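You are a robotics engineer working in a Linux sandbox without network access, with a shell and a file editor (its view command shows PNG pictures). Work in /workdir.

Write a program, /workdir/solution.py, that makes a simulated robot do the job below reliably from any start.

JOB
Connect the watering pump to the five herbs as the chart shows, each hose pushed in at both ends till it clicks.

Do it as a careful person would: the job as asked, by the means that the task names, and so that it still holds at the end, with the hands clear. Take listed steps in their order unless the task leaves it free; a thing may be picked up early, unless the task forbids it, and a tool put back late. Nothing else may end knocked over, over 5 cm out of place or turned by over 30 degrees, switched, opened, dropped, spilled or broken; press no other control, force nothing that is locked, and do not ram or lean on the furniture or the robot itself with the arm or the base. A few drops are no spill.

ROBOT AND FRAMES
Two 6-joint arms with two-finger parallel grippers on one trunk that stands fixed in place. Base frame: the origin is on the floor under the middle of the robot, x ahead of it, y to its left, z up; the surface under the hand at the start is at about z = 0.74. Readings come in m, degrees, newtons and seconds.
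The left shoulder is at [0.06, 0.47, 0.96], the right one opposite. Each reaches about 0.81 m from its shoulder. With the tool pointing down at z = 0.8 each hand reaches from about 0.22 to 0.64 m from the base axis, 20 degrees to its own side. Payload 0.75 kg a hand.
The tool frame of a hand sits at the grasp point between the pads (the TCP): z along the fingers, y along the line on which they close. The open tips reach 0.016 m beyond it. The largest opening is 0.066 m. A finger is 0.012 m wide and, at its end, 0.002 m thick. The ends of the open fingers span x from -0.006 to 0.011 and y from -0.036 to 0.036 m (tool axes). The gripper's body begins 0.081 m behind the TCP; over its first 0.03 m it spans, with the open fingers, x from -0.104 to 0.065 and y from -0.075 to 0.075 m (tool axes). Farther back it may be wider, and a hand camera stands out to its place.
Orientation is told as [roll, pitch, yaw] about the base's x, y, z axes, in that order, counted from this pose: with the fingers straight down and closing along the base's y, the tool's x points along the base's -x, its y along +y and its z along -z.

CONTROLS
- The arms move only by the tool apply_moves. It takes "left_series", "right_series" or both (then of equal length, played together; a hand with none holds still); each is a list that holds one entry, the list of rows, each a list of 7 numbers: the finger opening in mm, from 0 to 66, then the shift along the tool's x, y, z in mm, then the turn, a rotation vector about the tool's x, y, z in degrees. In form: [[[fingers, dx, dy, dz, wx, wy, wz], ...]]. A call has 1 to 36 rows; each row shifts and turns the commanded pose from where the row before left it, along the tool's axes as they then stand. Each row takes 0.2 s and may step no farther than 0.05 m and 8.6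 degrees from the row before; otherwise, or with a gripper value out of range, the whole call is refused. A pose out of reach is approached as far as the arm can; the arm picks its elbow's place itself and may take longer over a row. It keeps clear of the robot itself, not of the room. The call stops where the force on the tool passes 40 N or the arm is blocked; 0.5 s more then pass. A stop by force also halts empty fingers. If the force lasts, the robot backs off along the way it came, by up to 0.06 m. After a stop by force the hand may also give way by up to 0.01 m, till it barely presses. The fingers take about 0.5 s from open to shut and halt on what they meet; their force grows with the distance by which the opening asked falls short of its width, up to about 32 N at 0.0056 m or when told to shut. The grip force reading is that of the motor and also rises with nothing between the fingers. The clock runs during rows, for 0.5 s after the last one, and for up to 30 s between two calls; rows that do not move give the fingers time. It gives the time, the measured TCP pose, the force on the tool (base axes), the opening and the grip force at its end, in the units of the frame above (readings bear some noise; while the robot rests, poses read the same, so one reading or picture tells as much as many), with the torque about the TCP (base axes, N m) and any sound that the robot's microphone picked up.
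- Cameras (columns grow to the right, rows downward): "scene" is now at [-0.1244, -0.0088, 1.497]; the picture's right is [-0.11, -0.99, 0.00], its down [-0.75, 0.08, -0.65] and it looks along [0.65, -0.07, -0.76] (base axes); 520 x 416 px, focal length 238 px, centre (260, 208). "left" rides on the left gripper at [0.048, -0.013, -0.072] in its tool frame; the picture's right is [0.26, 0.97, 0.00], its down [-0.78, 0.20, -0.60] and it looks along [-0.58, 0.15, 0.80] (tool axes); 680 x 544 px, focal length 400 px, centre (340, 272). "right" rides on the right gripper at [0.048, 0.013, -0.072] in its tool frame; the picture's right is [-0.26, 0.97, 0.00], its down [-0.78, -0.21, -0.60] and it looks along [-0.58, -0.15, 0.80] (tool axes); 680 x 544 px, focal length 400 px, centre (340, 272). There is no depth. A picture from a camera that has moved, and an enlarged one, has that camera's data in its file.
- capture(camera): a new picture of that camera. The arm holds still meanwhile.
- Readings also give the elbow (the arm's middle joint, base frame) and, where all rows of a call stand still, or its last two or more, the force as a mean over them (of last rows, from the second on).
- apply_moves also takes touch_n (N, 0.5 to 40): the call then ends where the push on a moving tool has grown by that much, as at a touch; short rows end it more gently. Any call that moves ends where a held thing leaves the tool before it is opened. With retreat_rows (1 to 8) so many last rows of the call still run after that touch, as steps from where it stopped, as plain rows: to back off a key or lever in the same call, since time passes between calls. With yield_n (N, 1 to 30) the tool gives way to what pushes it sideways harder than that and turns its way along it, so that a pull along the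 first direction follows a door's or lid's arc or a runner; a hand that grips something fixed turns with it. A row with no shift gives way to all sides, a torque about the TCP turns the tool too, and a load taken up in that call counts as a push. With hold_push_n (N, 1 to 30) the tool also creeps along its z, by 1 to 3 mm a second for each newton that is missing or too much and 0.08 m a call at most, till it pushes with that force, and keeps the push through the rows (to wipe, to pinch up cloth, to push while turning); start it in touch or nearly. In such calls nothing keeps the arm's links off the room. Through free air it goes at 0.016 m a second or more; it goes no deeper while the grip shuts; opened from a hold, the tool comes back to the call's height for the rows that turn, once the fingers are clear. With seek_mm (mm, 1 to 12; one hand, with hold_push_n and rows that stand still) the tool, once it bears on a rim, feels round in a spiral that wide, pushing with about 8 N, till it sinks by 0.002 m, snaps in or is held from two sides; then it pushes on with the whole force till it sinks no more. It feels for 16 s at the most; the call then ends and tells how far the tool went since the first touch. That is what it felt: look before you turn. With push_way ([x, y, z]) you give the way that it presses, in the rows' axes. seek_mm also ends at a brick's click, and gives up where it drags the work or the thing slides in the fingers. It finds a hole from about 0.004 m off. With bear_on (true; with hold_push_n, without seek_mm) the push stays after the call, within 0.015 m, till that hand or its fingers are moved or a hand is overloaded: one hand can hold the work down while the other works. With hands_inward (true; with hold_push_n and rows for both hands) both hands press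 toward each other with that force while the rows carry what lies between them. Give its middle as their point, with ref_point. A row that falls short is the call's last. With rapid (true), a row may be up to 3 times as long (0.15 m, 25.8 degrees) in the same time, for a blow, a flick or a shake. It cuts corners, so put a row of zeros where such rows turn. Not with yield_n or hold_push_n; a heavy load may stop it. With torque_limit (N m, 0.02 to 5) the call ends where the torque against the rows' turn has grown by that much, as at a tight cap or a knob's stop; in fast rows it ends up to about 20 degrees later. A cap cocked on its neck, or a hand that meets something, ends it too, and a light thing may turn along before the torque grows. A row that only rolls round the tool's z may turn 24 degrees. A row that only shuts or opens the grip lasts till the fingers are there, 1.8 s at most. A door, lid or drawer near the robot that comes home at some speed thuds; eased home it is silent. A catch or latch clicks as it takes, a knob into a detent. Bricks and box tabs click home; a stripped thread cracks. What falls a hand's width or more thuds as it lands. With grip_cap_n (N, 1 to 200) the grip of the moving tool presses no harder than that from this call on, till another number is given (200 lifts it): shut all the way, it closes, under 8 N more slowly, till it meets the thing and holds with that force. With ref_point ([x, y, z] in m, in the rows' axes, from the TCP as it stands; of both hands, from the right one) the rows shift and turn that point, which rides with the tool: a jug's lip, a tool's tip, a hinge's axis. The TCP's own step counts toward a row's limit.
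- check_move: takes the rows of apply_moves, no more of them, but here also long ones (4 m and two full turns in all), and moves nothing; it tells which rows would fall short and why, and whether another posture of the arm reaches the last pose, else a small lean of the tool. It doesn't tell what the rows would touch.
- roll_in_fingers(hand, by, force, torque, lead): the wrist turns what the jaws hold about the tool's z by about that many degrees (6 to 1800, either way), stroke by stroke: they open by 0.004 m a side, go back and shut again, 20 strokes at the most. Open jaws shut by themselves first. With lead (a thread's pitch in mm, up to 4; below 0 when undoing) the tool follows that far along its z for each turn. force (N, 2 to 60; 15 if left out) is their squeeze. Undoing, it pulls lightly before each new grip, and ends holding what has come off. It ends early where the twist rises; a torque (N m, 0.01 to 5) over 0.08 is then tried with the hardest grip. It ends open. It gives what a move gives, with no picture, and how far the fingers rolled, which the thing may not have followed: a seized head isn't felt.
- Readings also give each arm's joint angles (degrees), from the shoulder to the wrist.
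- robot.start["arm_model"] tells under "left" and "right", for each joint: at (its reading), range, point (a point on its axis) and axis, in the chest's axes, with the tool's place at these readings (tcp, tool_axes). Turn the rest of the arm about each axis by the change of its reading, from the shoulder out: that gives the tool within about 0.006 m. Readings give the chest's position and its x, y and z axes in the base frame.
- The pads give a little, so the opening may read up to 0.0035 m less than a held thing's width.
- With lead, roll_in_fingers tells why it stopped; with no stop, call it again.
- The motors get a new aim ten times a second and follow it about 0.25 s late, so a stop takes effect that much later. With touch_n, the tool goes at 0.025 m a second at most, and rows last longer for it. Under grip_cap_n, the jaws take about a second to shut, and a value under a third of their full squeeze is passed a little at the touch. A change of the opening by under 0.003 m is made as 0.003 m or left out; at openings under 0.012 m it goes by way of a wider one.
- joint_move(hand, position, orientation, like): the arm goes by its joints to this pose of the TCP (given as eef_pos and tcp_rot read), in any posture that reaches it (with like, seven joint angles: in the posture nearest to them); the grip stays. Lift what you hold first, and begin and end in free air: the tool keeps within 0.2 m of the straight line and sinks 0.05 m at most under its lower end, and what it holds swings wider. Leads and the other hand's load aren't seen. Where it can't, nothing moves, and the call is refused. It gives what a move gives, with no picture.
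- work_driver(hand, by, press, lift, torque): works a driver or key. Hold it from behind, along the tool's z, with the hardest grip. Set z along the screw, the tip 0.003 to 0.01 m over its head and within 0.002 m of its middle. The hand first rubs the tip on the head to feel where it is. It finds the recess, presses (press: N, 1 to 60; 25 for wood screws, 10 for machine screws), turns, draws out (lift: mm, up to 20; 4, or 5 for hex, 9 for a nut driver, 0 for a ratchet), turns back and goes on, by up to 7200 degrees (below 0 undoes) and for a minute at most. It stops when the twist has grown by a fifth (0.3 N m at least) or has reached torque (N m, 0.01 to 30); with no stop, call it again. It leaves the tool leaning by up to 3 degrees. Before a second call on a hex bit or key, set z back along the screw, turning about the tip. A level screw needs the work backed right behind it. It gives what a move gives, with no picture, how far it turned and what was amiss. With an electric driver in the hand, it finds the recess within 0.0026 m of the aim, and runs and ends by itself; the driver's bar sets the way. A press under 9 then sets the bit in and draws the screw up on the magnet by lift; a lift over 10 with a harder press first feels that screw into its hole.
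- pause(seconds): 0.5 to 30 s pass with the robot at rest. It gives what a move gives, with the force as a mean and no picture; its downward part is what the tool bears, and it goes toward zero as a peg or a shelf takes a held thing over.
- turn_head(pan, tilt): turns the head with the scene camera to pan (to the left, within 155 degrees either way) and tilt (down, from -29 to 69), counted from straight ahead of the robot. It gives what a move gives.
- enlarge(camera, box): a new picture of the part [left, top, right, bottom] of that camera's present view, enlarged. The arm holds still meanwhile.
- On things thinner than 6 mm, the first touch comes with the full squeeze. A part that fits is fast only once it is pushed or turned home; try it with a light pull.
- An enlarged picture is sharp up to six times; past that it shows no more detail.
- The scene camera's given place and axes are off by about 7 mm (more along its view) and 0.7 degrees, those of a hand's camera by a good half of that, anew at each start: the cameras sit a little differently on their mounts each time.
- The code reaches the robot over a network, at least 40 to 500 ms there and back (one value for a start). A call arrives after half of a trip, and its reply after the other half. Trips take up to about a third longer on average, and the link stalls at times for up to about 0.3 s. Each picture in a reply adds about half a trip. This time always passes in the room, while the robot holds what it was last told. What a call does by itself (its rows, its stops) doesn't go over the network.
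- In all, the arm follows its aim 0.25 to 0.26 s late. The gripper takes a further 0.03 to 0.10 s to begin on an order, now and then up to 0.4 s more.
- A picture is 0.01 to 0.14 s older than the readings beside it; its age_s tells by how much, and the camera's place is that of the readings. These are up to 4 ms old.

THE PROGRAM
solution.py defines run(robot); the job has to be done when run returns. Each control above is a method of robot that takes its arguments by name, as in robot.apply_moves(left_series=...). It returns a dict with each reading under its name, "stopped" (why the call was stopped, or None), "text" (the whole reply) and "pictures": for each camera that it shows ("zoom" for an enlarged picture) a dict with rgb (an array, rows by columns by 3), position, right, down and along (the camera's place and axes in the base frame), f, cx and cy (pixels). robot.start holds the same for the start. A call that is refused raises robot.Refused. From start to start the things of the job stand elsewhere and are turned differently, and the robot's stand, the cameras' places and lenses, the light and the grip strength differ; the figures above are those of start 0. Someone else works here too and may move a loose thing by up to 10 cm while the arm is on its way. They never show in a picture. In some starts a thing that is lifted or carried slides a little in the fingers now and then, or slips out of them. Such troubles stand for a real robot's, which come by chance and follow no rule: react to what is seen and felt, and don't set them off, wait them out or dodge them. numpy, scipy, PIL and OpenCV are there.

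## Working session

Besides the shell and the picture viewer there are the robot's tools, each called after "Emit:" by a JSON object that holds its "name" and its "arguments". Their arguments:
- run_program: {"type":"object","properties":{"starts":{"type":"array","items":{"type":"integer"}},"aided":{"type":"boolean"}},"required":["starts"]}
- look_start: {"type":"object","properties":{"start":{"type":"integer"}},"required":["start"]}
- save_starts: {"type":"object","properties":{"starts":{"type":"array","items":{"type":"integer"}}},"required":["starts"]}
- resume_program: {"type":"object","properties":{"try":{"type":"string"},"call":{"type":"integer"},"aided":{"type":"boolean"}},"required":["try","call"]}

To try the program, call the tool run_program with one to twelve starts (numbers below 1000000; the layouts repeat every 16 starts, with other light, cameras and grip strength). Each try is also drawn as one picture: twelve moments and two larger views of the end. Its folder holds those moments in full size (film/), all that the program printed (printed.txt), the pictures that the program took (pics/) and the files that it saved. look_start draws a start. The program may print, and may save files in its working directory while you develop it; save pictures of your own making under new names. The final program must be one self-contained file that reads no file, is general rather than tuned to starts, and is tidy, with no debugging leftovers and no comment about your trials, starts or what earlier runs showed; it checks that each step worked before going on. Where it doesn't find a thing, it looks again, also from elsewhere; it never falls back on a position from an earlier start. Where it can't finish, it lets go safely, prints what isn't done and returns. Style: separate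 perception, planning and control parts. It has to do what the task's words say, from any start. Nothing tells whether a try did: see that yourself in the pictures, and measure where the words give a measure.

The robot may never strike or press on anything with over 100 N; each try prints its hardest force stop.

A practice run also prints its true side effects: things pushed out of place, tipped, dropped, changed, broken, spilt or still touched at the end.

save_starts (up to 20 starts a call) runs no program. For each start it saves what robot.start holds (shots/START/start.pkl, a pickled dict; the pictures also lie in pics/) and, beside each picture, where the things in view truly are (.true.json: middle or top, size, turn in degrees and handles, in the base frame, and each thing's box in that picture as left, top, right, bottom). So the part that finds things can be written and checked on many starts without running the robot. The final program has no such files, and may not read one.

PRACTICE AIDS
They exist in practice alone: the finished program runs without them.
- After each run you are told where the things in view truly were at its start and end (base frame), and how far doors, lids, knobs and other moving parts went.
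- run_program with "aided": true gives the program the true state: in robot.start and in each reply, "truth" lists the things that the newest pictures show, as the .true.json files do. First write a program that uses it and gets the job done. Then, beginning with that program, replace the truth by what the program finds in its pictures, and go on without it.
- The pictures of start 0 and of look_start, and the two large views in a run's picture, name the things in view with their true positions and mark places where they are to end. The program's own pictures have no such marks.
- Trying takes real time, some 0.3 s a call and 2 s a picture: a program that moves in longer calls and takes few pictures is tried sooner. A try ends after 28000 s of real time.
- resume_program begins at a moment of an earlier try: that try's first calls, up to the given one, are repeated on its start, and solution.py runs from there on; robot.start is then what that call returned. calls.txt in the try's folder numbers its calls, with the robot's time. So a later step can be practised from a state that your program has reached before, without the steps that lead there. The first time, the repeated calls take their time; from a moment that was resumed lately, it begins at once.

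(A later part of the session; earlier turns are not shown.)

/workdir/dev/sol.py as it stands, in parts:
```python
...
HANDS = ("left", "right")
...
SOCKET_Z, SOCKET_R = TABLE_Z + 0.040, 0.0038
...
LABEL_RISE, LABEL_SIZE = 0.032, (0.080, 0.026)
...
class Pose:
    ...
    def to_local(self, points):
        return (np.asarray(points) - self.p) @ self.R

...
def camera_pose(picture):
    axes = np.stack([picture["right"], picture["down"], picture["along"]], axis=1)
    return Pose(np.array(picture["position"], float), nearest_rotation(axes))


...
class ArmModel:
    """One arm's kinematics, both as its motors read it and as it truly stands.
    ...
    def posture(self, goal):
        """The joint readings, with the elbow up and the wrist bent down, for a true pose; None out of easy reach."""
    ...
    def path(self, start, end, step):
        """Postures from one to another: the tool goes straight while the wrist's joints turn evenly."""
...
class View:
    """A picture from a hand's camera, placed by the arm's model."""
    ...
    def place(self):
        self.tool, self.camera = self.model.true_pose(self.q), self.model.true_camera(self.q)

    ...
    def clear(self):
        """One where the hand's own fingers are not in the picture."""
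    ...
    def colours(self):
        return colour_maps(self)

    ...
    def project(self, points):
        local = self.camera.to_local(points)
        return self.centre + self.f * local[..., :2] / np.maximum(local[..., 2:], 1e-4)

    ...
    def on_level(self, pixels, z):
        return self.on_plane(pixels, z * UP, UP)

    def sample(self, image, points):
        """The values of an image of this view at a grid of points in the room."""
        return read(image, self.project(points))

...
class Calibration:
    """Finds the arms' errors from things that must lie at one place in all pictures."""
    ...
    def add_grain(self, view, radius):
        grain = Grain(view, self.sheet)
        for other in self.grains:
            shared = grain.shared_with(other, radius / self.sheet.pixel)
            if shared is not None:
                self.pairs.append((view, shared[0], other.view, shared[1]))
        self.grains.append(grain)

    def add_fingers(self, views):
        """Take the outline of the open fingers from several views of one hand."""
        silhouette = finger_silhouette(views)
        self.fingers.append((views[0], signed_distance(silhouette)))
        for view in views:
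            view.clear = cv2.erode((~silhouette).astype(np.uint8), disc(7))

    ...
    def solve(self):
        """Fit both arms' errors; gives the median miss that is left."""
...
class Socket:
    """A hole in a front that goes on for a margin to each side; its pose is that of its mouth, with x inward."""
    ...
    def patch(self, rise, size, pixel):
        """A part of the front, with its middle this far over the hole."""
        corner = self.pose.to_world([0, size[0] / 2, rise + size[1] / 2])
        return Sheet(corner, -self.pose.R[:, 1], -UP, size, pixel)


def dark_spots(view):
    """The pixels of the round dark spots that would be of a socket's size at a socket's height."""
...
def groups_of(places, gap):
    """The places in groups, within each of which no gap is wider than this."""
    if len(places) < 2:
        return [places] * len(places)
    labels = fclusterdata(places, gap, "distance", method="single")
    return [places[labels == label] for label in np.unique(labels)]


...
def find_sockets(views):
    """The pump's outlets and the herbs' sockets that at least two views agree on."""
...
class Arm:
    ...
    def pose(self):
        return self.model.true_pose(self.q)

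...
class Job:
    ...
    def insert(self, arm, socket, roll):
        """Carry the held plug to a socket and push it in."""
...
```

```bash
cd /workdir/dev; cat src/20_view.py src/40_sockets.py; ls /workdir/runs/032_start24 /workdir/runs/032_start24/pics | head -20; ls
```

```text
# ================================================= perception: pictures

class View:
    """A picture from a hand's camera, placed by the arm's model."""

    def __init__(self, model, picture, seed, opening=WIDE_OPEN):
        self.model = model
        self.rgb = np.ascontiguousarray(picture["rgb"])
        self.f = float(picture["f"])
        self.centre = np.array([picture["cx"], picture["cy"]], float) - 0.5
        self.q = model.joints_of_picture(picture, seed)
        self.opening = opening
        self.place()

    def place(self):
        self.tool, self.camera = self.model.true_pose(self.q), self.model.true_camera(self.q)

    @cached_property
    def clear(self):
        """One where the hand's own fingers are not in the picture."""
        mask = np.ones(self.rgb.shape[:2], np.uint8)
        for side, levels in itertools.product((1, -1), (FINGER[:2], FINGER[1:])):
            corners = (levels.reshape(-1, 3) + [0, self.opening / 2, 0]) * [1, side, 1]
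            hull = cv2.convexHull(self.project(self.tool.to_world(corners)).astype(np.float32))
            cv2.fillConvexPoly(mask, np.round(hull).astype(np.int32), 0)
        return mask

    @cached_property
    def colours(self):
        return colour_maps(self)

    @cached_property
    def shades(self):
        """The picture with equal steps for equal ratios of light, in the shade as in the open."""
        return np.log(cv2.GaussianBlur(self.rgb.astype(np.float32), (0, 0), 0.9) + 10.0)

    def project(self, points):
        local = self.camera.to_local(points)
        return self.centre + self.f * local[..., :2] / np.maximum(local[..., 2:], 1e-4)

    def rays(self, pixels):
        flat = (np.asarray(pixels, float) - self.centre) / self.f
        return unit(np.concatenate([flat, np.ones_like(flat[..., :1])], axis=-1)) @ self.camera.R.T

    def on_plane(self, pixels, origin, normal):
        rays = self.rays(pixels)
        return self.camera.p + rays * ((origin - self.camera.p) @ normal / (rays @ normal))[..., None]

    def on_level(self, pixels, z):
        return self.on_plane(pixels, z * UP, UP)

    def sample(self, image, points):
        """The values of an image of this view at a grid of points in the room."""
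        return read(image, self.project(points))

    def shows(self, points):
        return bool(self.sample(self.clear, points[None]).all())

    def flatten(self, sheet):
        """The picture as it falls on a sheet, and where on the sheet it shows anything."""
        return self.sample(self.rgb, sheet.points), self.sample(self.clear * 255, sheet.points) == 255


class Sheet:
    """A rectangle in the room with a grid of pixels on it."""

    def __init__(self, corner, right, down, size, pixel):
        self.corner, self.right, self.down, self.pixel = corner, right, down, pixel
        self.shape = (int(round(size[1] / pixel)), int(round(size[0] / pixel)))
        rows, columns = np.indices(self.shape)
        self.points = self.at(np.stack([columns, rows], axis=-1)).astype(np.float32)

    def at(self, pixels):
        pixels = np.asarray(pixels, float) * self.pixel
        return self.corner + pixels[..., :1] * self.right + pixels[..., 1:] * self.down

    def pixels(self, points):
        shift = np.asarray(points) - self.corner
        return np.stack([shift @ self.right, shift @ self.down], axis=-1) / self.pixel


def table_sheet(z, pixel):
    """The part of the table before the robot, seen from above."""
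    return Sheet(np.array([0.66, 0.66, z]), np.array([0.0, -1.0, 0.0]), np.array([-1.0, 0.0, 0.0]),
                 (1.32, 0.52), pixel)


def disc(diameter):
    size = int(round(diameter)) | 1
    return cv2.getStructuringElement(cv2.MORPH_ELLIPSE, (size, size))


def grey(rgb):
    return cv2.cvtColor(rgb, cv2.COLOR_RGB2GRAY)


def read(image, pixels):
    """The values of an image at a grid of pixels; zero outside it."""
    return cv2.remap(image, np.clip(pixels, -9999, 9999).astype(np.float32), None, cv2.INTER_LINEAR)


def bilinear(image, pixels):
    return ndimage.map_coordinates(image, [pixels[..., 1], pixels[..., 0]], order=1, mode="nearest")



# ================================================== perception: sockets

@dataclass(eq=False)
class Socket:
    """A hole in a front that goes on for a margin to each side; its pose is that of its mouth, with x inward."""
    pose: Pose
    margin: float = PLANTER_MARGIN

    def plug_pose(self, depth, roll=0.0):
        """Where a plug stands with its tip this deep in the hole."""
        return self.pose @ Pose((depth - TIP_END) * AHEAD, turn(roll * AHEAD))

    def patch(self, rise, size, pixel):
        """A part of the front, with its middle this far over the hole."""
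        corner = self.pose.to_world([0, size[0] / 2, rise + size[1] / 2])
        return Sheet(corner, -self.pose.R[:, 1], -UP, size, pixel)


def dark_spots(view):
    """The pixels of the round dark spots that would be of a socket's size at a socket's height."""
    level = np.log(cv2.GaussianBlur(view.rgb[..., 0].astype(np.float32), (0, 0), 0.8) + 8.0)
    depth = cv2.morphologyEx(level, cv2.MORPH_BLACKHAT, disc(31))
    parts, _ = ndimage.label(depth > 0.45)
    spots = []
    for index, box in enumerate(ndimage.find_objects(parts), 1):
        part = parts[box] == index
        core = ndimage.binary_fill_holes(part & (depth[box] > 0.55 * depth[box][part].max()))
        pixels = np.argwhere(core)[:, ::-1] + [box[1].start, box[0].start]
        if len(pixels) < 10 or not view.clear[box].all():
            continue
        middle, radii = pixels.mean(axis=0), 2 * np.sqrt(np.linalg.eigvalsh(np.cov(pixels.T)) + 0.05)
        if view.rays(middle)[2] > -0.15:
            continue
        radius = radii[1] / view.f * view.camera.to_local(view.on_level(middle, SOCKET_Z))[2]
        if len(pixels) > 0.9 * np.pi * radii.prod() and radii[0] > 0.3 * radii[1] and 0.7 < radius / SOCKET_R < 1.45:
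            spots.append(middle)
    return np.reshape(spots, (-1, 2))


def groups_of(places, gap):
    """The places in groups, within each of which no gap is wider than this."""
    if len(places) < 2:
        return [places] * len(places)
    labels = fclusterdata(places, gap, "distance", method="single")
    return [places[labels == label] for label in np.unique(labels)]


def row_of_sockets(places, margin):
    """Sockets at these places of one front, from left to right."""
    along = np.linalg.svd(places - places.mean(axis=0))[2][0]
    inward = np.cross(along * np.sign(along[1]), UP)
    return [Socket(Pose(place, turn(yaw_of(inward) * UP)), margin) for place in sorted(places, key=lambda p: -p[1])]


def outlet_row(holes):
    """Those five of the holes that stand in a row at the pitch of the pump's outlets, or None."""
    for first, last in itertools.combinations(holes, 2):
        if abs(np.linalg.norm(last - first) - 4 * OUTLET_PITCH) < 0.005:
            far = np.linalg.norm(np.linspace(first, last, 5)[:, None] - holes, axis=-1)
            if far.min(axis=1).max() < 0.003:
                return holes[far.argmin(axis=1)]
    return None


def has_label(socket, views):
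    """Whether the views show a white label over this hole, and none round the hole itself."""
    shares = []
    for view in views:
        areas = [socket.patch(rise, (0.05, 0.016), 0.002).points for rise in (LABEL_RISE, 0.0)]
        if all(view.sample(view.clear, area).all() for area in areas):
            label, front = (view.sample(view.colours["white"], area).mean() for area in areas)
            shares.append(label - front)
    return bool(shares) and max(shares) > 0.2


def find_sockets(views):
    """The pump's outlets and the herbs' sockets that at least two views agree on."""
    sights = np.vstack([view.on_level(dark_spots(view), SOCKET_Z) for view in views])
    holes = np.array([np.median(group, axis=0) for group in groups_of(sights, 0.004) if len(group) >= 2])
    row = outlet_row(holes)
    if row is None:
        return [], []
    outlets = row_of_sockets(row, PUMP_MARGIN)
    others = [hole for hole in holes if abs(outlets[2].pose.to_local(hole)[1]) > 3 * OUTLET_PITCH]
    labelled = np.array([hole for hole in others if has_label(Socket(Pose(hole, outlets[0].pose.R)), views)])
    herbs = []
    for group in groups_of(labelled, 0.11):
        herbs += row_of_sockets(group, PLANTER_MARGIN) if len(group) > 1 else [Socket(Pose(group[0], outlets[0].pose.R))]
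    return outlets, sorted(herbs, key=lambda socket: -socket.pose.p[1])


def sight_socket(view, pose, free):
    """Where a close view shows the hole that is expected at a pose, in the plane of its front; None if it doesn't.

    `free` is one where nothing in the hand is in the way.
    """
    level = np.log(cv2.GaussianBlur(view.rgb[..., 0].astype(np.float32), (0, 0), 0.7) + 8.0)
    inner, outer = (ring(0.0, SOCKET_R + margin, 32) for margin in (-0.0006, 0.0006))
    middle = np.zeros(3)
    for step, count in ((0.0005, 16), (0.0001, 7)):
        shifts = middle + step * grid([0], range(-count, count + 1), range(-count, count + 1))
        inside, outside = (pose.to_world(shifts[:, None] + points) for points in (inner, outer))
        shown = view.sample(free, inside) * view.sample(free, outside)
        rise = np.tanh(view.sample(level, outside) - view.sample(level, inside))
        scores = (rise * shown).sum(axis=1) / np.maximum(shown.sum(axis=1), 24)
        middle = shifts[scores > scores.max() - 0.01].mean(axis=0) if step < 0.0005 else shifts[scores.argmax()]
    return pose.to_world(middle) if scores.max() > 0.3 else None


def fuse_sights(known, rays):
    """The likeliest place of a hole that was known roughly and then seen along rays; later rays count more."""
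    weight = np.diag(1 / np.array([0.0015, 0.0015, 0.0008]) ** 2)
    pull = weight @ known
    for age, (origin, ray) in enumerate(reversed(rays)):
        across = (np.eye(3) - np.outer(ray, ray)) / (0.0003 + 0.0002 * age) ** 2
        weight, pull = weight + across, pull + across @ origin
    return np.linalg.solve(weight, pull)
/workdir/runs/032_start24:
calls.txt
film
film.png
out.txt
pics
printed.txt
solution.py

/workdir/runs/032_start24/pics:
000_left.json
000_left.png
000_right.json
000_right.png
000_scene.json
000_scene.png
003_left.json
003_left.png
006_left.json
006_left.png
an.py
base.py
build.py
cal0.pkl
cal1.pkl
cam.py
common.py
ctx.py
data.py
e1.py
e2.py
ed.py
errfit.py
errfit2.py
errfit3.py
errfit4.py
exp_fing.py
exp_len.py
exp_probe.py
exp_tug.py
explib.py
held017_0.pkl
heldlib.py
kin.py
layouts.pkl
lg.py
m.png
m0.png
m2.png
mkexp.py
mont.py
ortho.py
sfm.py
sheet.py
sol.py
src
src_bak1
src_bak2
src_bak3
t1.py
t10.py
t11.py
t12.py
t13.py
t14.py
t2.py
t20.py
t21.py
t22.py
t23.py
t24.py
t25.py
t26.py
t27.py
t3.py
t30.py
t31.py
t32.py
t33.out
t33.py
t34.py
t35.py
t36.py
t37.py
t38.py
t39.py
t4.py
t40.py
t41.py
t5.py
t6.py
t7.py
t8.py
t9.py
t_calib.py
t_finger.py
vw.py
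```

```bash
cd /workdir/dev; cat data.py; grep -l find_sockets t*.py; cat src/30_calib.py; ls /workdir/runs/032_start24/pics | wc -l; head -12 /workdir/runs/032_start24/calls.txt; cat t20.py | head -50
```

```text
import glob,pickle,numpy as np
def survey(s):
    d=[x for x in glob.glob(f'/workdir/runs/00[678]_start{s}')][0]
    D=pickle.load(open(d+'/log.pkl','rb')); D['start']=pickle.load(open(f'/workdir/shots/{s}/start.pkl','rb')); return D
def truth_plugs(D):
    out={}
    for e in D['log']:
        for t in e['truth'] or []:
            if 'plug' in t['name']: out[(t['name'].split()[0],tuple(t['centre']))]=t
    return out
t11.py
t12.py
t22.py
t23.py
t24.py
t25.py
t30.py
t31.py
t34.py
t35.py

# ============================================== perception: calibration

# Points (tool axes) on the outlines of the two open fingers, near their ends.
FINGER_OUTLINE = np.array([[0.00099, 0.03314, 0.01638], [0.00599, 0.03314, 0.01636], [-0.00315, 0.03357, 0.01168],
                           [-0.0097, 0.0353, -0.00714], [0.00923, 0.03619, 0.01274], [0.01146, 0.04083, 0.0019]])
FINGER_POINTS = np.vstack([FINGER_OUTLINE, FINGER_OUTLINE * [1, -1, 1]])


def finger_silhouette(views):
    """The open fingers: what stays dark in all the pictures of one hand."""
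    level = np.percentile([view.rgb[..., 0] for view in views], 75, axis=0).astype(np.float32)
    level = cv2.GaussianBlur(level, (0, 0), 0.7)
    dark, light = np.percentile(level, [15, 70])
    parts, count = ndimage.label(cv2.morphologyEx((level < (dark + light) / 2).astype(np.uint8),
                                                  cv2.MORPH_OPEN, disc(3)))
    sizes = np.bincount(parts.ravel(), minlength=count + 1)
    sizes[0] = 0
    return np.isin(parts, np.flatnonzero(sizes > 0.03 * level.size))


def signed_distance(mask):
    distance = np.where(mask, 0.5 - ndimage.distance_transform_edt(mask), ndimage.distance_transform_edt(~mask) - 0.5)
    return ndimage.gaussian_filter(distance, 1.0)


def wood_mask(rgb):
    red, green, blue = np.moveaxis(cv2.blur(rgb, (3, 3)).astype(np.float32) + 1.0, -1, 0)
    return (red > 60) & (green > 0.62 * red) & (green < 0.99 * red) & (blue < 0.85 * green) & (blue > 0.33 * green)


class Grain:
    """The marks in the table's wood that one view shows."""

    def __init__(self, view, sheet):
        rgb, seen = view.flatten(sheet)
        steep = unit(view.camera.p - sheet.points)[..., 2] > 0.42
        usable = cv2.erode((seen & steep & wood_mask(rgb)).astype(np.uint8), disc(7))
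        level, weight = np.log(grey(rgb) + 20.0).astype(np.float32), usable.astype(np.float32)
        mean = cv2.GaussianBlur(level * weight, (0, 0), 10) / (cv2.GaussianBlur(weight, (0, 0), 10) + 1e-4)
        image = np.clip(128 + 700 * (level - mean) * weight, 0, 255).astype(np.uint8)
        sift = cv2.SIFT_create(2500, contrastThreshold=0.02, edgeThreshold=14, enable_precise_upscale=True)
        found = list({k.pt: k for k in sift.detect(image, cv2.erode(usable, disc(7)))}.values())
        for keypoint in found:
            keypoint.angle = 0
        self.view, self.places = view, np.zeros((0, 2), np.float32)
        if len(found) >= 20:
            found, looks = sift.compute(image, found)
            self.looks = np.sqrt(looks / (looks.sum(axis=1, keepdims=True) + 1e-6))
            self.places = np.float32([k.pt for k in found])
            self.pixels = view.project(sheet.at(self.places))

    def shared_with(self, other, radius):
        """The pixels in both views of the marks that they share, or None."""
        here, there = self.places, other.places
        if not len(here) or not len(there):
            return None
        likeness = self.looks @ other.looks.T
        for axis in (0, 1):
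            likeness[np.abs(here[:, None, axis] - there[:, axis]) > radius] = 0
        rows, best = np.arange(len(here)), likeness.argmax(axis=1)
        mutual, top = likeness.argmax(axis=0)[best] == rows, likeness[rows, best]
        likeness[rows, best] = 0
        good = np.flatnonzero(mutual & (top > 0.85) & (1 - top < 0.7 * (1 - likeness.max(axis=1))))
        if len(good) < 14:
            return None
        _, agree = cv2.findHomography(here[good], there[best[good]], cv2.RANSAC, 1.3)
        if agree is None or agree.sum() < 14:
            return None
        good = good[agree.ravel() > 0]
        good = good[np.linspace(0, len(good) - 1, min(len(good), 60)).astype(int)]
        return self.pixels[good], other.pixels[best[good]]


class Calibration:
    """Finds the arms' errors from things that must lie at one place in all pictures."""

    def __init__(self, models):
        self.models = models
        self.sheet = table_sheet(TABLE_Z, 0.0008)
        self.grains, self.pairs, self.fingers = [], [], []

    def add_grain(self, view, radius):
        grain = Grain(view, self.sheet)
        for other in self.grains:
            shared = grain.shared_with(other, radius / self.sheet.pixel)
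            if shared is not None:
                self.pairs.append((view, shared[0], other.view, shared[1]))
        self.grains.append(grain)

    def add_fingers(self, views):
        """Take the outline of the open fingers from several views of one hand."""
        silhouette = finger_silhouette(views)
        self.fingers.append((views[0], signed_distance(silhouette)))
        for view in views:
            view.clear = cv2.erode((~silhouette).astype(np.uint8), disc(7))

    def grain_misses(self):
        return np.concatenate([(a.on_level(here, TABLE_Z) - b.on_level(there, TABLE_Z))[:, :2]
                               for a, here, b, there in self.pairs])

    def finger_misses(self):
        return np.concatenate([bilinear(distance, view.project(view.tool.to_world(FINGER_POINTS)))
                               for view, distance in self.fingers])

    def adopt(self, errors):
        for model, error in zip(self.models.values(), np.split(errors, len(self.models))):
            model.error = error
        for grain in self.grains:
            grain.view.place()

    def solve(self):
        """Fit both arms' errors; gives the median miss that is left."""
        spread = np.tile(ArmModel.ERROR_SPREAD, len(self.models))

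        def misses(scaled):
            self.adopt(scaled * spread)
            return np.r_[self.grain_misses().ravel() / 0.0006, self.finger_misses() / 0.5, scaled]

        scaled = np.concatenate([model.error for model in self.models.values()]) / spread
        for outlier, rounds in ((20.0, 8), (1.0, 20)):
            scaled = least_squares(misses, scaled, loss="soft_l1", f_scale=outlier, max_nfev=rounds, ftol=1e-4).x
        self.adopt(scaled * spread)
        return float(np.median(np.linalg.norm(self.grain_misses(), axis=1)))

88
1 2.7 s apply_moves
2 4.1 s apply_moves
3 4.2 s capture
4 6.4 s apply_moves
5 6.7 s capture
6 8.4 s apply_moves
7 8.7 s capture
8 12.7 s apply_moves
9 12.9 s capture
10 15.1 s apply_moves
11 15.3 s capture
12 17.7 s apply_moves
from common import *
ims=[]
for s in range(12):
    d=pickle.load(open(f'/workdir/runs/021_start{s}/chart.pkl','rb'))
    print(s,d['scene']['f'],np.round(d['scene']['position'],2),d['box'])
    ims.append(d['zoom']['rgb'])
save(cv2.resize(np.vstack([np.hstack(ims[i:i+4]) for i in (0,4,8)]),None,fx=0.8,fy=0.8,interpolation=cv2.INTER_AREA))
```

```bash
cd /workdir/dev; cat src/50_plugs.py
```

```text
# ==================================================== perception: plugs

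HOSE_COLOURS = ("red", "blue", "yellow", "green", "black")
# The shares of red and green in the colours that are about.
TINTS = {"red": (0.64, 0.19), "blue": (0.21, 0.29), "yellow": (0.50, 0.405), "green": (0.22, 0.53),
         "grey": (0.36, 0.335), "wood": (0.45, 0.34)}


def tint_shares(rgb):
    """For each tint, how surely each pixel has it."""
    light = rgb.astype(np.float32) + 3.0
    red, green = np.moveaxis(light[..., :2] / light.sum(axis=-1, keepdims=True), -1, 0)
    far = np.array([(red - r) ** 2 + 2.5 * (green - g) ** 2 for r, g in TINTS.values()])
    near = np.exp((far.min(axis=0) - far) / 0.003)
    return dict(zip(TINTS, near / near.sum(axis=0)))


def colour_maps(view):
    """For each hose colour and for white, how surely each pixel of a view has it."""
    rgb = cv2.GaussianBlur(view.rgb, (0, 0), 0.6)
    shares = tint_shares(rgb)
    level = rgb.max(axis=-1).astype(np.float32)
    bright = level / np.percentile(level[view.clear > 0], 65)
    lit = np.clip((level - 12) / 16, 0, 1)
    maps = {colour: shares[colour] * lit for colour in HOSE_COLOURS if colour in shares}
    brown = np.clip((0.62 - (rgb[..., 2] + np.float32(3)) / (level + 3)) / 0.2, 0, 1)
    maps["black"] = np.clip((0.6 - bright) / 0.25, 0, 1) * (1 - sum(maps.values())) * (1 - 0.6 * brown)
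    maps["white"] = np.clip((bright - 0.4) / 0.2, 0, 1) * shares["grey"]
    return maps


def ring(along, radius, count):
    angles = 2 * np.pi * (np.arange(count) + 0.5) / count
    return np.stack([np.full(count, along), radius * np.cos(angles), radius * np.sin(angles)], axis=1)


# A plug in its own axes: x toward the tip, two of the body's eight flats facing along y.
CORNER_R = BODY_R / np.cos(np.pi / 8)
BODY = np.vstack([ring(BODY_HALF, CORNER_R, 8), ring(-BODY_HALF, CORNER_R, 8)])
CONE = np.vstack([ring(-BODY_HALF, CONE_R[0], 12), ring(CONE_END, CONE_R[1], 12)])
TIP = np.vstack([ring(BODY_HALF, TIP_R, 12), ring(TIP_END - 0.002, TIP_R, 12), ring(TIP_END, 0.6 * TIP_R, 12)])


def lying(place, yaw):
    """The pose of a level plug."""
    return Pose(np.array(place, float), turn(yaw * UP))


class Outline:
    """Points on the outline of a plug in a view, with the outward direction in the picture at each."""

    def __init__(self, view, pose, spacing=0.0015):
        scale = view.f / view.camera.to_local(pose.p)[2]
        from_behind = pose.to_local(view.camera.p)[0] < BODY_HALF
        hulls = []
        for part in (BODY, CONE, TIP):
            pixels = view.project(pose.to_world(part))
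            order = cv2.convexHull(pixels.astype(np.float32), clockwise=False, returnPoints=False).ravel()
            side = np.roll(pixels[order], -1, axis=0) - pixels[order]
            hulls.append((part[order], pixels[order], side, unit(side[:, ::-1] * [1, -1])))
        hidden_by = ([1] if from_behind else [1, 2], [0], [0])
        points, normals, on_tip = [], [], []
        for index, (corners, pixels, side, outward) in enumerate(hulls):
            ends = np.r_[0, np.cumsum(np.linalg.norm(side, axis=1))]
            stops = np.arange(0.5 * spacing * scale, ends[-1], spacing * scale)
            edge = np.searchsorted(ends, stops) - 1
            share = ((stops - ends[edge]) / np.diff(ends)[edge])[:, None]
            found = corners[edge] + share * (np.roll(corners, -1, axis=0) - corners)[edge]
            shown = found[:, 0] > CONE_END + 1e-5
            at = pixels[edge] + share * side[edge]
            for other in hidden_by[index]:
                shown &= np.einsum("nek,ek->ne", at[:, None] - hulls[other][1], hulls[other][3]).max(axis=1) > 0
            points.append(found[shown])
            normals.append(outward[edge][shown])
            on_tip.append(np.full(shown.sum(), index == 2))
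        self.points, self.normals, self.on_tip = map(np.concatenate, (points, normals, on_tip))
        self.scale = scale

    def contrast(self, view, colour, pose, shifts, reach):
        """For each shift of the pose, how much more of the plug's colours lies just inside than just outside."""
        pixels = view.project(pose.to_world(self.points) + shifts[:, None])
        step = self.normals * max(reach * self.scale, 1.5)
        gain = np.zeros(pixels.shape[:2], np.float32)
        for name, chosen in ((colour, ~self.on_tip), ("white", self.on_tip)):
            if chosen.any():
                image, at = view.colours[name], pixels[:, chosen]
                gain[:, chosen] = read(image, at - step[chosen]) - read(image, at + step[chosen])
        free = read(view.clear, pixels - step) * read(view.clear, pixels + step)
        return (gain * free).mean(axis=1)


@dataclass(eq=False)
class Plug:
    colour: str
    pose: Pose
    quality: float

    @property
    def axis(self):
        return self.pose.R[:, 0]


def fit_lying_plug(view, colour, place, axis=None):
    """The plug of this colour that lies about at this place, and about along an axis if that is known."""
    def tried(pose, turns_deg, step, count, reach):
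        shifts = grid(range(-count, count + 1), range(-count, count + 1), [0]) * step
        found = []
        for angle in np.radians(turns_deg):
            turned = Pose(pose.p, turn(angle * UP) @ pose.R)
            scores = Outline(view, turned).contrast(view, colour, turned, shifts, reach)
            found.append(Plug(colour, turned.shifted(shifts[scores.argmax()]), float(scores.max())))
        return sorted(found, key=lambda plug: -plug.quality)

    turns_deg = np.arange(0, 360, 15) if axis is None else np.degrees(yaw_of(axis)) + np.arange(-30, 31, 15)
    rough = tried(lying(place, 0.0), turns_deg, 0.002, 4, 0.0022)
    if rough[0].quality < 0.3:
        return rough[0]
    reverse = [plug for plug in rough if plug.axis @ rough[0].axis < 0]
    better = max((tried(plug.pose, np.arange(-3, 4) * 4.0, 0.001, 3, 0.0013)[0] for plug in rough[:1] + reverse[:1]),
                 key=lambda plug: plug.quality)
    return tried(better.pose, np.arange(-2, 3) * 1.5, 0.0004, 2, 0.001)[0]


def find_plugs(view, floor, colours=HOSE_COLOURS):
    """The plugs that a view shows lying where `floor` (a test for places) allows them."""
    sheet = table_sheet(TABLE_Z + BODY_R, 0.002)
    steep = unit(view.camera.p - sheet.points)[..., 2] > 0.4
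    allowed = floor(sheet.points) & steep
    core, plugs = disc(5) / np.float32(disc(5).sum()), []
    for colour in colours:
        flat = view.sample(view.colours[colour] * view.clear, sheet.points)
        strength = cv2.filter2D(flat, -1, core) - cv2.blur(flat, (19, 19))
        strength = cv2.GaussianBlur(strength, (0, 0), 1.5) * allowed
        peaks = np.argwhere((strength == cv2.dilate(strength, disc(13))) & (strength > 0.38))
        for peak in sorted(peaks, key=lambda at: -strength[tuple(at)])[:4]:
            plug = fit_lying_plug(view, colour, sheet.at(peak[::-1]))
            if plug.quality > 0.48:
                plugs.append(plug)
    return plugs


def plug_edges(view, pose, spacing):
    """Points (plug axes) on the outline of a plug and on the near rim of its body, with the normals in the picture."""
    outline, eye = Outline(view, pose, spacing), pose.to_local(view.camera.p)
    points, normals = [outline.points], [outline.normals]
    corners = ring(np.sign(eye[0]) * BODY_HALF, CORNER_R, 8)
    for first, last in zip(corners, np.roll(corners, -1, axis=0)) if abs(eye[0]) > BODY_HALF else ():
        if unit((first + last)[1:]) @ eye[1:] > BODY_R:
            points.append(np.linspace(first, last, int(np.linalg.norm(last - first) / spacing) + 2)[1:-1])
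            side = np.diff(view.project(pose.to_world([first, last])), axis=0)
            normals.append(np.repeat(unit(side[:, ::-1] * [1, -1]), len(points[-1]), axis=0))
    return np.vstack(points), np.vstack(normals)


def edge_strength(view, pixels, normals, reach):
    """From zero to one, how much the picture changes across edges at a grid of pixels."""
    change = read(view.shades, pixels + reach * normals) - read(view.shades, pixels - reach * normals)
    change = np.linalg.norm(change, axis=-1)
    return change / (change + 0.25)


def nudged(pose, step):
    """A pose shifted along its own axes and turned about them."""
    return pose @ Pose(step[:3], turn(step[3:]))


def track_plug(view, pose, spread, free=None):
    """Move a plug's pose, by about this spread in its own axes, onto the nearest edges; also gives how well they fit."""
    scale, total = view.f / view.camera.to_local(pose.p)[2], np.zeros(6)
    for reach in np.maximum(scale * np.array([0.0014, 0.0009, 0.0006, 0.0005]), 2.5):
        points, normals = plug_edges(view, pose, 0.0007)
        pixels = view.project(pose.to_world(points))
        offsets = np.linspace(-reach, reach, 25)
        across = pixels[:, None] + offsets[:, None] * normals[:, None]
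        strength = edge_strength(view, across, normals[:, None], 1.0)
        best = (strength * (1 - 0.5 * (offsets / reach) ** 2)).argmax(axis=1)
        around = np.clip(best[:, None] + np.arange(-2, 3), 0, 24)
        best = np.take_along_axis(around, np.take_along_axis(strength, around, 1).argmax(axis=1)[:, None], 1)[:, 0]
        weight = (strength.max(axis=1) - strength.min(axis=1)) * (np.abs(best - 12) < 12)
        if free is not None:
            weight *= read(free, across).min(axis=1)
        moves = np.stack([((view.project(nudged(pose, step).to_world(points)) - pixels) * normals).sum(axis=1) * 1e3
                          for step in 1e-3 * np.diag(spread)], axis=1)
        step = np.zeros(6)
        for _ in range(6):
            trust = weight / (1 + ((offsets[best] - moves @ step) / (0.3 * reach)) ** 2)
            step = np.linalg.solve(moves.T * trust @ moves / 3 + np.eye(6), moves.T * trust @ offsets[best] / 3 - total)
        pose, total = nudged(pose, step * spread), total + step
    return pose, float(np.mean(weight / (1 + ((offsets[best] - moves @ step) / 0.8) ** 2)))


def refit_plug(view, plug):
    """The pose in which a close view shows a level plug that was seen before; None if it is gone."""
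    found = fit_lying_plug(view, plug.colour, plug.pose.p, plug.axis)
    spread = np.array([0.003, 0.003, 0.0001, 0.1, 0.002, 0.1])
    pose, quality = max((track_plug(view, start, spread, view.clear) for start in (found.pose, plug.pose)),
                        key=lambda fit: fit[1])
    dbg("refit col %.2f edge %.2f" % (found.quality, quality))  #DBG
    if found.quality < 0.25 or found.quality + 1.5 * quality < 0.6:
        return None
    pose = found.pose if found.quality > 0.7 else pose
    return lying([*pose.p[:2], plug.pose.p[2]], yaw_of(pose.R[:, 0])) if pose.R[:, 0] @ plug.axis > 0.95 else None


def fit_held_plug(view, colour, expected):
    """The plug between the fingers, with its pose in the tool's axes; it can slide along the pads and pivot."""
    shifts = grid(range(-12, 13), [0], range(-12, 13)) * 0.0008
    rough = []
    for angle in np.radians(np.arange(-6, 7) * 5.0):
        pose = view.tool @ Pose(expected.p, turn(angle * LEFT) @ expected.R)
        points, normals = plug_edges(view, pose, 0.0015)
        pixels = view.project(pose.to_world(points) + (shifts @ view.tool.R.T)[:, None])
        scores = edge_strength(view, pixels, normals, 2.5).mean(axis=1)
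        rough.append((scores.max(), pose.shifted(view.tool.R @ shifts[scores.argmax()])))
    starts = [view.tool @ expected] + [pose for _, pose in sorted(rough, key=lambda option: -option[0])[:3]]
    spread = np.array([0.003, 0.0002, 0.003, 0.05, 0.15, 0.003])
    fits = [track_plug(view, pose, spread) for pose in starts]
    pose, quality = max([(fits[0][0], 1.1 * fits[0][1])] + fits[1:], key=lambda fit: fit[1])
    held = view.tool.inverse() @ pose
    axis = unit(held.R[:, 0] * [1, 0, 1])
    side = np.sign(expected.R[1, 1]) * LEFT
    return Plug(colour, Pose(held.p * [1, 0, 1], np.stack([axis, side, np.cross(axis, side)], axis=1)), quality)


def depth_in_socket(view, colour, socket):
    """How deep a view shows the tip of a plug of this colour in a socket; None if it shows no such plug there."""
    pose = socket.plug_pose(SEATED_DEPTH)
    offsets = grid(np.arange(-0.012, 0.0041, 0.0005), np.arange(-0.003, 0.0031, 0.001), [0])
    outline = Outline(view, pose)
    shown = outline.points[:, 0] < BODY_HALF - 0.001
    outline.points, outline.normals, outline.on_tip = outline.points[shown], outline.normals[shown], outline.on_tip[shown]
    scores = outline.contrast(view, colour, pose, offsets @ pose.R.T, 0.001)
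    dbg("  in socket", colour, offsets[scores.argmax()] * 1000, "q %.2f" % scores.max())  #DBG
    return SEATED_DEPTH + offsets[scores.argmax(), 0] if scores.max() > 0.3 else None


def beside_plug(view, held):
    """One where a view shows neither the fingers nor the plug that they hold."""
    free = view.clear.copy()
    for part in (BODY, TIP):
        hull = cv2.convexHull(view.project((view.tool @ held).to_world(part)).astype(np.float32))
        cv2.fillConvexPoly(free, np.round(hull).astype(np.int32), 0)
    return cv2.erode(free, disc(5))


def hose_pieces(view, colour, floor):
    """Straight bits of a hose that lie clear of other things, each as a plug that would lie there."""
    points, own = table_sheet(TABLE_Z + HOSE_R, 0.002).points, view.colours[colour] * view.clear
    things = np.max([view.colours[other] * (0.3 if other == "black" != colour else 1) for other in HOSE_COLOURS], axis=0)
    places = points[(view.sample(own, points) > 0.6) & floor(points) & (unit(view.camera.p - points)[..., 2] > 0.5)]
    if not len(places):
        return []

    def along(image, yaw, side):
        line = grid(np.linspace(-0.013, 0.013, 7), [side], [0]) @ turn(yaw * UP).T
        return view.sample(image, places[:, None] + line).mean(axis=1)

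    yaws, sides = np.radians(np.arange(0, 180, 10)), (-0.012, -0.009, -0.006, 0.006, 0.009, 0.012)
    scores = np.array([along(own, yaw, 0) - np.max([along(things, yaw, side) for side in sides], axis=0) for yaw in yaws])
    pieces = []
    for index in np.argsort(-scores.max(axis=0)):
        pose = lying([*places[index, :2], TABLE_Z + BODY_R], yaws[scores[:, index].argmax()])
        if scores[:, index].max() > 0.55 and all(np.linalg.norm(pose.p - other.pose.p) > 0.015 for other in pieces):
            pieces.append(Plug(colour, pose, float(scores[:, index].max())))
    return pieces


def plugs_in(view, bench):
    """The loose plugs in a view; those in the sockets are left out."""
    seated = [(colour, unit(socket.plug_pose(SEATED_DEPTH).p - view.camera.p)) for socket, colour in bench.seated.items()]
    return [plug for plug in find_plugs(view, bench.floor)
            if not any(colour == plug.colour and np.linalg.norm(np.cross(ray, plug.pose.p - view.camera.p)) < 0.02
                       for colour, ray in seated)]
```

Emit:
{"name": "save_starts", "arguments": {"starts": [17,24,26,27,28,29,30,31]}}

```text
shots/17: start.pkl, pics/000_scene.true.json, pics/000_right.true.json, pics/000_left.true.json
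shots/24: start.pkl, pics/000_scene.true.json, pics/000_right.true.json, pics/000_left.true.json
shots/26: start.pkl, pics/000_scene.true.json, pics/000_right.true.json, pics/000_left.true.json
shots/27: start.pkl, pics/000_scene.true.json, pics/000_right.true.json, pics/000_left.true.json
shots/28: start.pkl, pics/000_scene.true.json, pics/000_right.true.json, pics/000_left.true.json
shots/29: start.pkl, pics/000_scene.true.json, pics/000_right.true.json, pics/000_left.true.json
shots/30: start.pkl, pics/000_scene.true.json, pics/000_right.true.json, pics/000_left.true.json
shots/31: start.pkl, pics/000_scene.true.json, pics/000_right.true.json, pics/000_left.true.json
```

```bash
cd /workdir/dev; cat /workdir/runs/032_start24/pics/003_left.json | head -30 | tr -d '\n '; echo; cat t34.py | head -40; cat common.py; ls /workdir/runs/032_start24/pics/*.png | xargs -n1 basename | tr '\n' ' '; du -sh /workdir/runs; df -h /workdir | tail -1
```

```text
{"position":[0.2479,0.0978,1.0505],"right":[-0.0046,1.0,0.0036],"down":[0.8023,0.0015,0.5969],"along":[0.5969,0.0056,-0.8023],"f":400.5,"cx":340.0,"cy":272.0,"age_s":0.036}
from common import *
D,models,V=load(0); o,h=find_sockets(V)
ims=[]
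for k,size in ((h[1],(0.36,0.10)),(h[3],(0.36,0.10)),(o[2],(0.36,0.10))):
    sh=k.patch(0.005,size,0.0006)
    best=max(V,key=lambda v:v.flatten(sh)[1].mean()*(v.camera.p[0]<0.4)-0.3*abs(v.camera.p[1]-k.pose.p[1]))
    im=best.flatten(sh)[0].copy()
    for y in np.arange(-0.17,0.18,0.01):
        p=sh.pixels(k.pose.to_world([0,y,-0.035])).astype(int); cv2.line(im,(p[0],p[1]-(12 if round(y*100)%5==0 else 4)),tuple(p),(0,255,255),1)
    ims.append(im)
save(np.vstack(ims))
import sys,time; sys.path.insert(0,'/workdir/dev')
from sol import *; from data import *
np.set_printoptions(precision=2,suppress=True,linewidth=200)
CAL=pickle.load(open('/workdir/dev/cal1.pkl','rb'))
def load(s):
    D=survey(s); models={h:ArmModel(D['start'],h) for h in HANDS}
    for h in HANDS: models[h].error=CAL[s][0][h]
    V=[View(models[e['cam']],e['pic'],np.radians(e['r'][e['cam']+'_joint angles'])[JOINTS]) for e in D['log']]
    for v in V: v.clear=cv2.erode((~CAL[s][1][v.model.hand]).astype(np.uint8),disc(7))
    return D,models,V
def save(im,name='m.png'): cv2.imwrite('/workdir/dev/'+name,im[...,::-1] if im.ndim==3 else im)
000_left.png 000_right.png 000_scene.png 003_left.png 006_left.png 008_left.png 011_left.png 013_left.png 016_left.png 018_left.png 020_left.png 023_left.png 036_right.png 038_right.png 040_right.png 043_right.png 045_right.png 047_right.png 050_right.png 052_right.png 055_right.png 068_left.png 071_left.png 073_left.png 076_left.png 078_left.png 080_left.png 083_left.png 085_left.png 087_left.png 099_right.png 102_right.png 104_right.png 106_right.png 109_right.png 111_right.png 113_right.png 116_right.png 118_right.png 130_left.png 132_left.png 134_left.png 137_left.png 139_left.png 4.3G	/workdir/runs
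/dev/vda        252G  5.9G   76G   8% /
```

```bash
cd /workdir/dev; cat > sv.py <<'E'
# replay of the survey of a run: sv.load(run, n) -> models, views
import sys,os,json,glob,pickle,time; sys.path.insert(0,'/workdir/dev')
from sol import *
import sol
sol.dbg=lambda *a:None
def pics(run):
    out=[]
    for f in sorted(glob.glob(f'/workdir/runs/{run}/pics/*.png'),key=lambda f:int(os.path.basename(f).split('_')[0])):
        n,cam=os.path.basename(f)[:-4].split('_')[:2]
        if int(n)==0: continue
        out.append((int(n),cam,f))
    return out
def picture(f):
    p=json.load(open(f[:-4]+'.json')); p['rgb']=cv2.imread(f)[...,::-1].copy(); return p
def load(run,count=18):
    s=int(run.split('start')[1]); f=f'/workdir/shots/{s}/start.pkl'
    start=pickle.load(open(f if os.path.exists(f) else f'/workdir/shots/{s%16}/start.pkl','rb'))
    models={h:ArmModel(start,h) for h in HANDS}
    V=[]
    for n,cam,f in pics(run)[:count]:
        p=picture(f); m=models[cam]; c=camera_pose(p); R=c.R@m.mount.R.T; t=Pose(c.p-R@m.mount.p,R)
        m.EASY_REACH=0.7; m.MOST_TWIST=9; seed=m.posture(t); del m.EASY_REACH, m.MOST_TWIST
        v=View(m,p,seed if seed is not None else m.home); v.n=n; V.append(v)
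    cal=Calibration(models); cache=f'/workdir/dev/cache/{run}_{count}.pkl'; os.makedirs('/workdir/dev/cache',exist_ok=True)
    for i in range(0,len(V),9): cal.add_fingers(V[i:i+9])
    if os.path.exists(cache):
        E=pickle.load(open(cache,'rb'))
        for h in HANDS: models[h].error=E[h]
        for v in V: v.place()
    else:
        for v in V: cal.add_grain(v,0.06)
        cal.solve(); pickle.dump({h:models[h].error for h in HANDS},open(cache,'wb'))
    return models,V
def save(im,name='m.png'): cv2.imwrite('/workdir/dev/'+name,im[...,::-1] if im.ndim==3 else im)
E
cat > t42.py <<'E'
from sv import *
np.set_printoptions(precision=1,suppress=True,linewidth=200)
run=sys.argv[1]; models,V=load(run,int(sys.argv[2]))
sights=np.vstack([np.c_[v.on_level(dark_spots(v),SOCKET_Z)] for v in V])
o,h=find_sockets(V)
print([ (s.pose.p*1000).round().tolist() for s in o]); print([ (s.pose.p*1000).round().tolist() for s in h])
for g in groups_of(sights,0.004):
    if len(g)>=2:
        hole=np.median(g,axis=0); s=Socket(Pose(hole,o[0].pose.R)); sh=[]
        for view in V:
            areas = [s.patch(rise, (0.05, 0.016), 0.002).points for rise in (LABEL_RISE, 0.0)]
            if all(view.sample(view.clear, area).all() for area in areas):
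                label, front = (view.sample(view.colours["white"], area).mean() for area in areas); sh.append(round(float(label-front),2))
        print(hole*1000,len(g),g.std(axis=0)*1000,sh)
save(cv2.resize(np.vstack([np.hstack([v.rgb for v in V[i:i+6]]) for i in (0,6,12)]),None,fx=0.4,fy=0.4,interpolation=cv2.INTER_AREA))
E
time python t42.py 032_start24 18; python t42.py 032_start24 36
```

```text
[[476.0, 119.0, 780.0], [476.0, 83.0, 780.0], [475.0, 47.0, 780.0], [475.0, 11.0, 780.0], [475.0, -25.0, 780.0]]
[[477.0, 342.0, 780.0], [477.0, 242.0, 780.0], [474.0, -148.0, 780.0], [473.0, -348.0, 780.0]]
[477.3 342.3 780. ] 3 [0.2 0.1 0. ] [0.69, 0.55, 0.58]
[476.8 242.1 780. ] 4 [0.1 0.1 0. ] [0.67, 0.62]
[475.1 -25.1 780. ] 4 [0.2 0.1 0. ] [0.0, -0.01]
[475.4  11.1 780. ] 3 [0.1 0.  0. ] [0.01, 0.01, 0.01]
[475.5  47.1 780. ] 3 [0.2 0.1 0. ] [0.01, 0.01, 0.02]
[475.6  83.  780. ] 4 [0.2 0.1 0. ] [0.01, 0.01, 0.01]
[476.  118.9 780. ] 5 [0.2 0.1 0. ] [0.0, 0.01, 0.01, -0.01]
[ 474.4 -147.8  780. ] 4 [0.2 0.2 0. ] [0.59, 0.6, 0.55]
[ 473.5 -347.9  780. ] 4 [0.1 0.1 0. ] [0.67, 0.59, 0.64]
[[476.0, 119.0, 780.0], [476.0, 83.0, 780.0], [475.0, 47.0, 780.0], [475.0, 11.0, 780.0], [475.0, -25.0, 780.0]]
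[[477.0, 342.0, 780.0], [477.0, 242.0, 780.0], [474.0, -148.0, 780.0], [616.0, -178.0, 780.0], [489.0, -245.0, 780.0], [474.0, -248.0, 780.0], [473.0, -348.0, 780.0]]
[ 616.3 -178.2  780. ] 2 [0.  1.1 0. ] [0.1, 0.5, 0.02, 0.02, 0.28, 0.1, 0.1]
[ 474.4 -147.9  780. ] 7 [0.2 0.2 0. ] [0.59, 0.6, 0.54, 0.59, 0.6, 0.59]
[ 473.8 -248.   780. ] 4 [0.2 0.2 0. ] [0.63, 0.59, 0.64, 0.66, 0.64, 0.59]
[ 489.1 -244.9  780. ] 2 [0.4 0.1 0. ] [0.57, -0.55, -0.04, 0.54, 0.56, -0.6]
[ 473.4 -348.   780. ] 7 [0.1 0.1 0. ] [0.67, 0.59, 0.64, 0.66, 0.67]
[475.1 -25.  780. ] 4 [0.1 0.1 0. ] [0.0, -0.01]
[475.3  11.1 780. ] 4 [0.1 0.1 0. ] [0.01, 0.01, 0.02]
[475.4  47.1 780. ] 6 [0.2 0.1 0. ] [0.01, 0.01, 0.02, 0.01]
[475.7  83.1 780. ] 7 [0.3 0.1 0. ] [0.01, 0.01, 0.01, 0.0, -0.0]
[476.  119.1 780. ] 8 [0.3 0.1 0. ] [0.0, 0.01, 0.01, -0.01, 0.0, 0.01, -0.01]
[414.7 266.2 780. ] 2 [1.4 0.1 0. ] [-0.02, -0.09, -0.02, -0.07, 0.02]
[403.9 252.  780. ] 2 [1.7 0.8 0. ] [-0.08, 0.05, -0.08, -0.04]
[476.8 242.2 780. ] 7 [0.1 0.3 0. ] [0.68, 0.62, 0.69, 0.71, 0.67, 0.7]
[477.3 342.2 780. ] 7 [0.2 0.1 0. ] [0.69, 0.55, 0.58, 0.62, 0.58]
real	0m15.352s
user	0m21.952s
sys	0m0.552s
```

```bash
cd /workdir/dev; cat > t43.py <<'E'
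from sv import *
np.set_printoptions(precision=2,suppress=True,linewidth=200)
models,V=load('032_start24',36); P=np.array([0.474,-0.248,0.78]); ims=[]
for v in V:
    u=v.project(P)
    if 0<u[0]<680 and 0<u[1]<544 and v.camera.to_local(P)[2]>0:
        sp=dark_spots(v); d=np.linalg.norm(sp-u,axis=1).min() if len(sp) else 999
        print(v.n,u,round(d,1),v.clear[int(u[1]),int(u[0])])
        im=cv2.resize(cv2.getRectSubPix(v.rgb,(100,100),tuple(u)),None,fx=2.4,fy=2.4); cv2.putText(im,str(v.n),(3,14),0,0.5,(255,0,255)); ims.append(im)
ims+=[ims[0]*0]*(-len(ims)%5)
save(np.vstack([np.hstack(ims[i:i+5]) for i in range(0,len(ims),5)]))
E
python t43.py
```

```text
36 [195.03 306.66] 110.1 0
38 [196.17 355.81] 107.9 0
40 [348.82 272.18] 0.4 1
45 [524.42 363.13] 106.7 0
47 [257.12 426.88] 20.0 1
50 [585.21 376.8 ] 110.4 0
52 [658.72 206.45] 166.1 1
55 [532.47 279.02] 84.7 0
99 [258.16 285.06] 0.5 1
102 [240.8  313.55] 0.3 1
104 [407.22 255.46] 0.2 1
109 [543.85 279.34] 118.1 0
111 [334.54 390.55] 17.8 1
113 [671.72 338.55] 999 0
118 [592.09 235.4 ] 157.9 0
```

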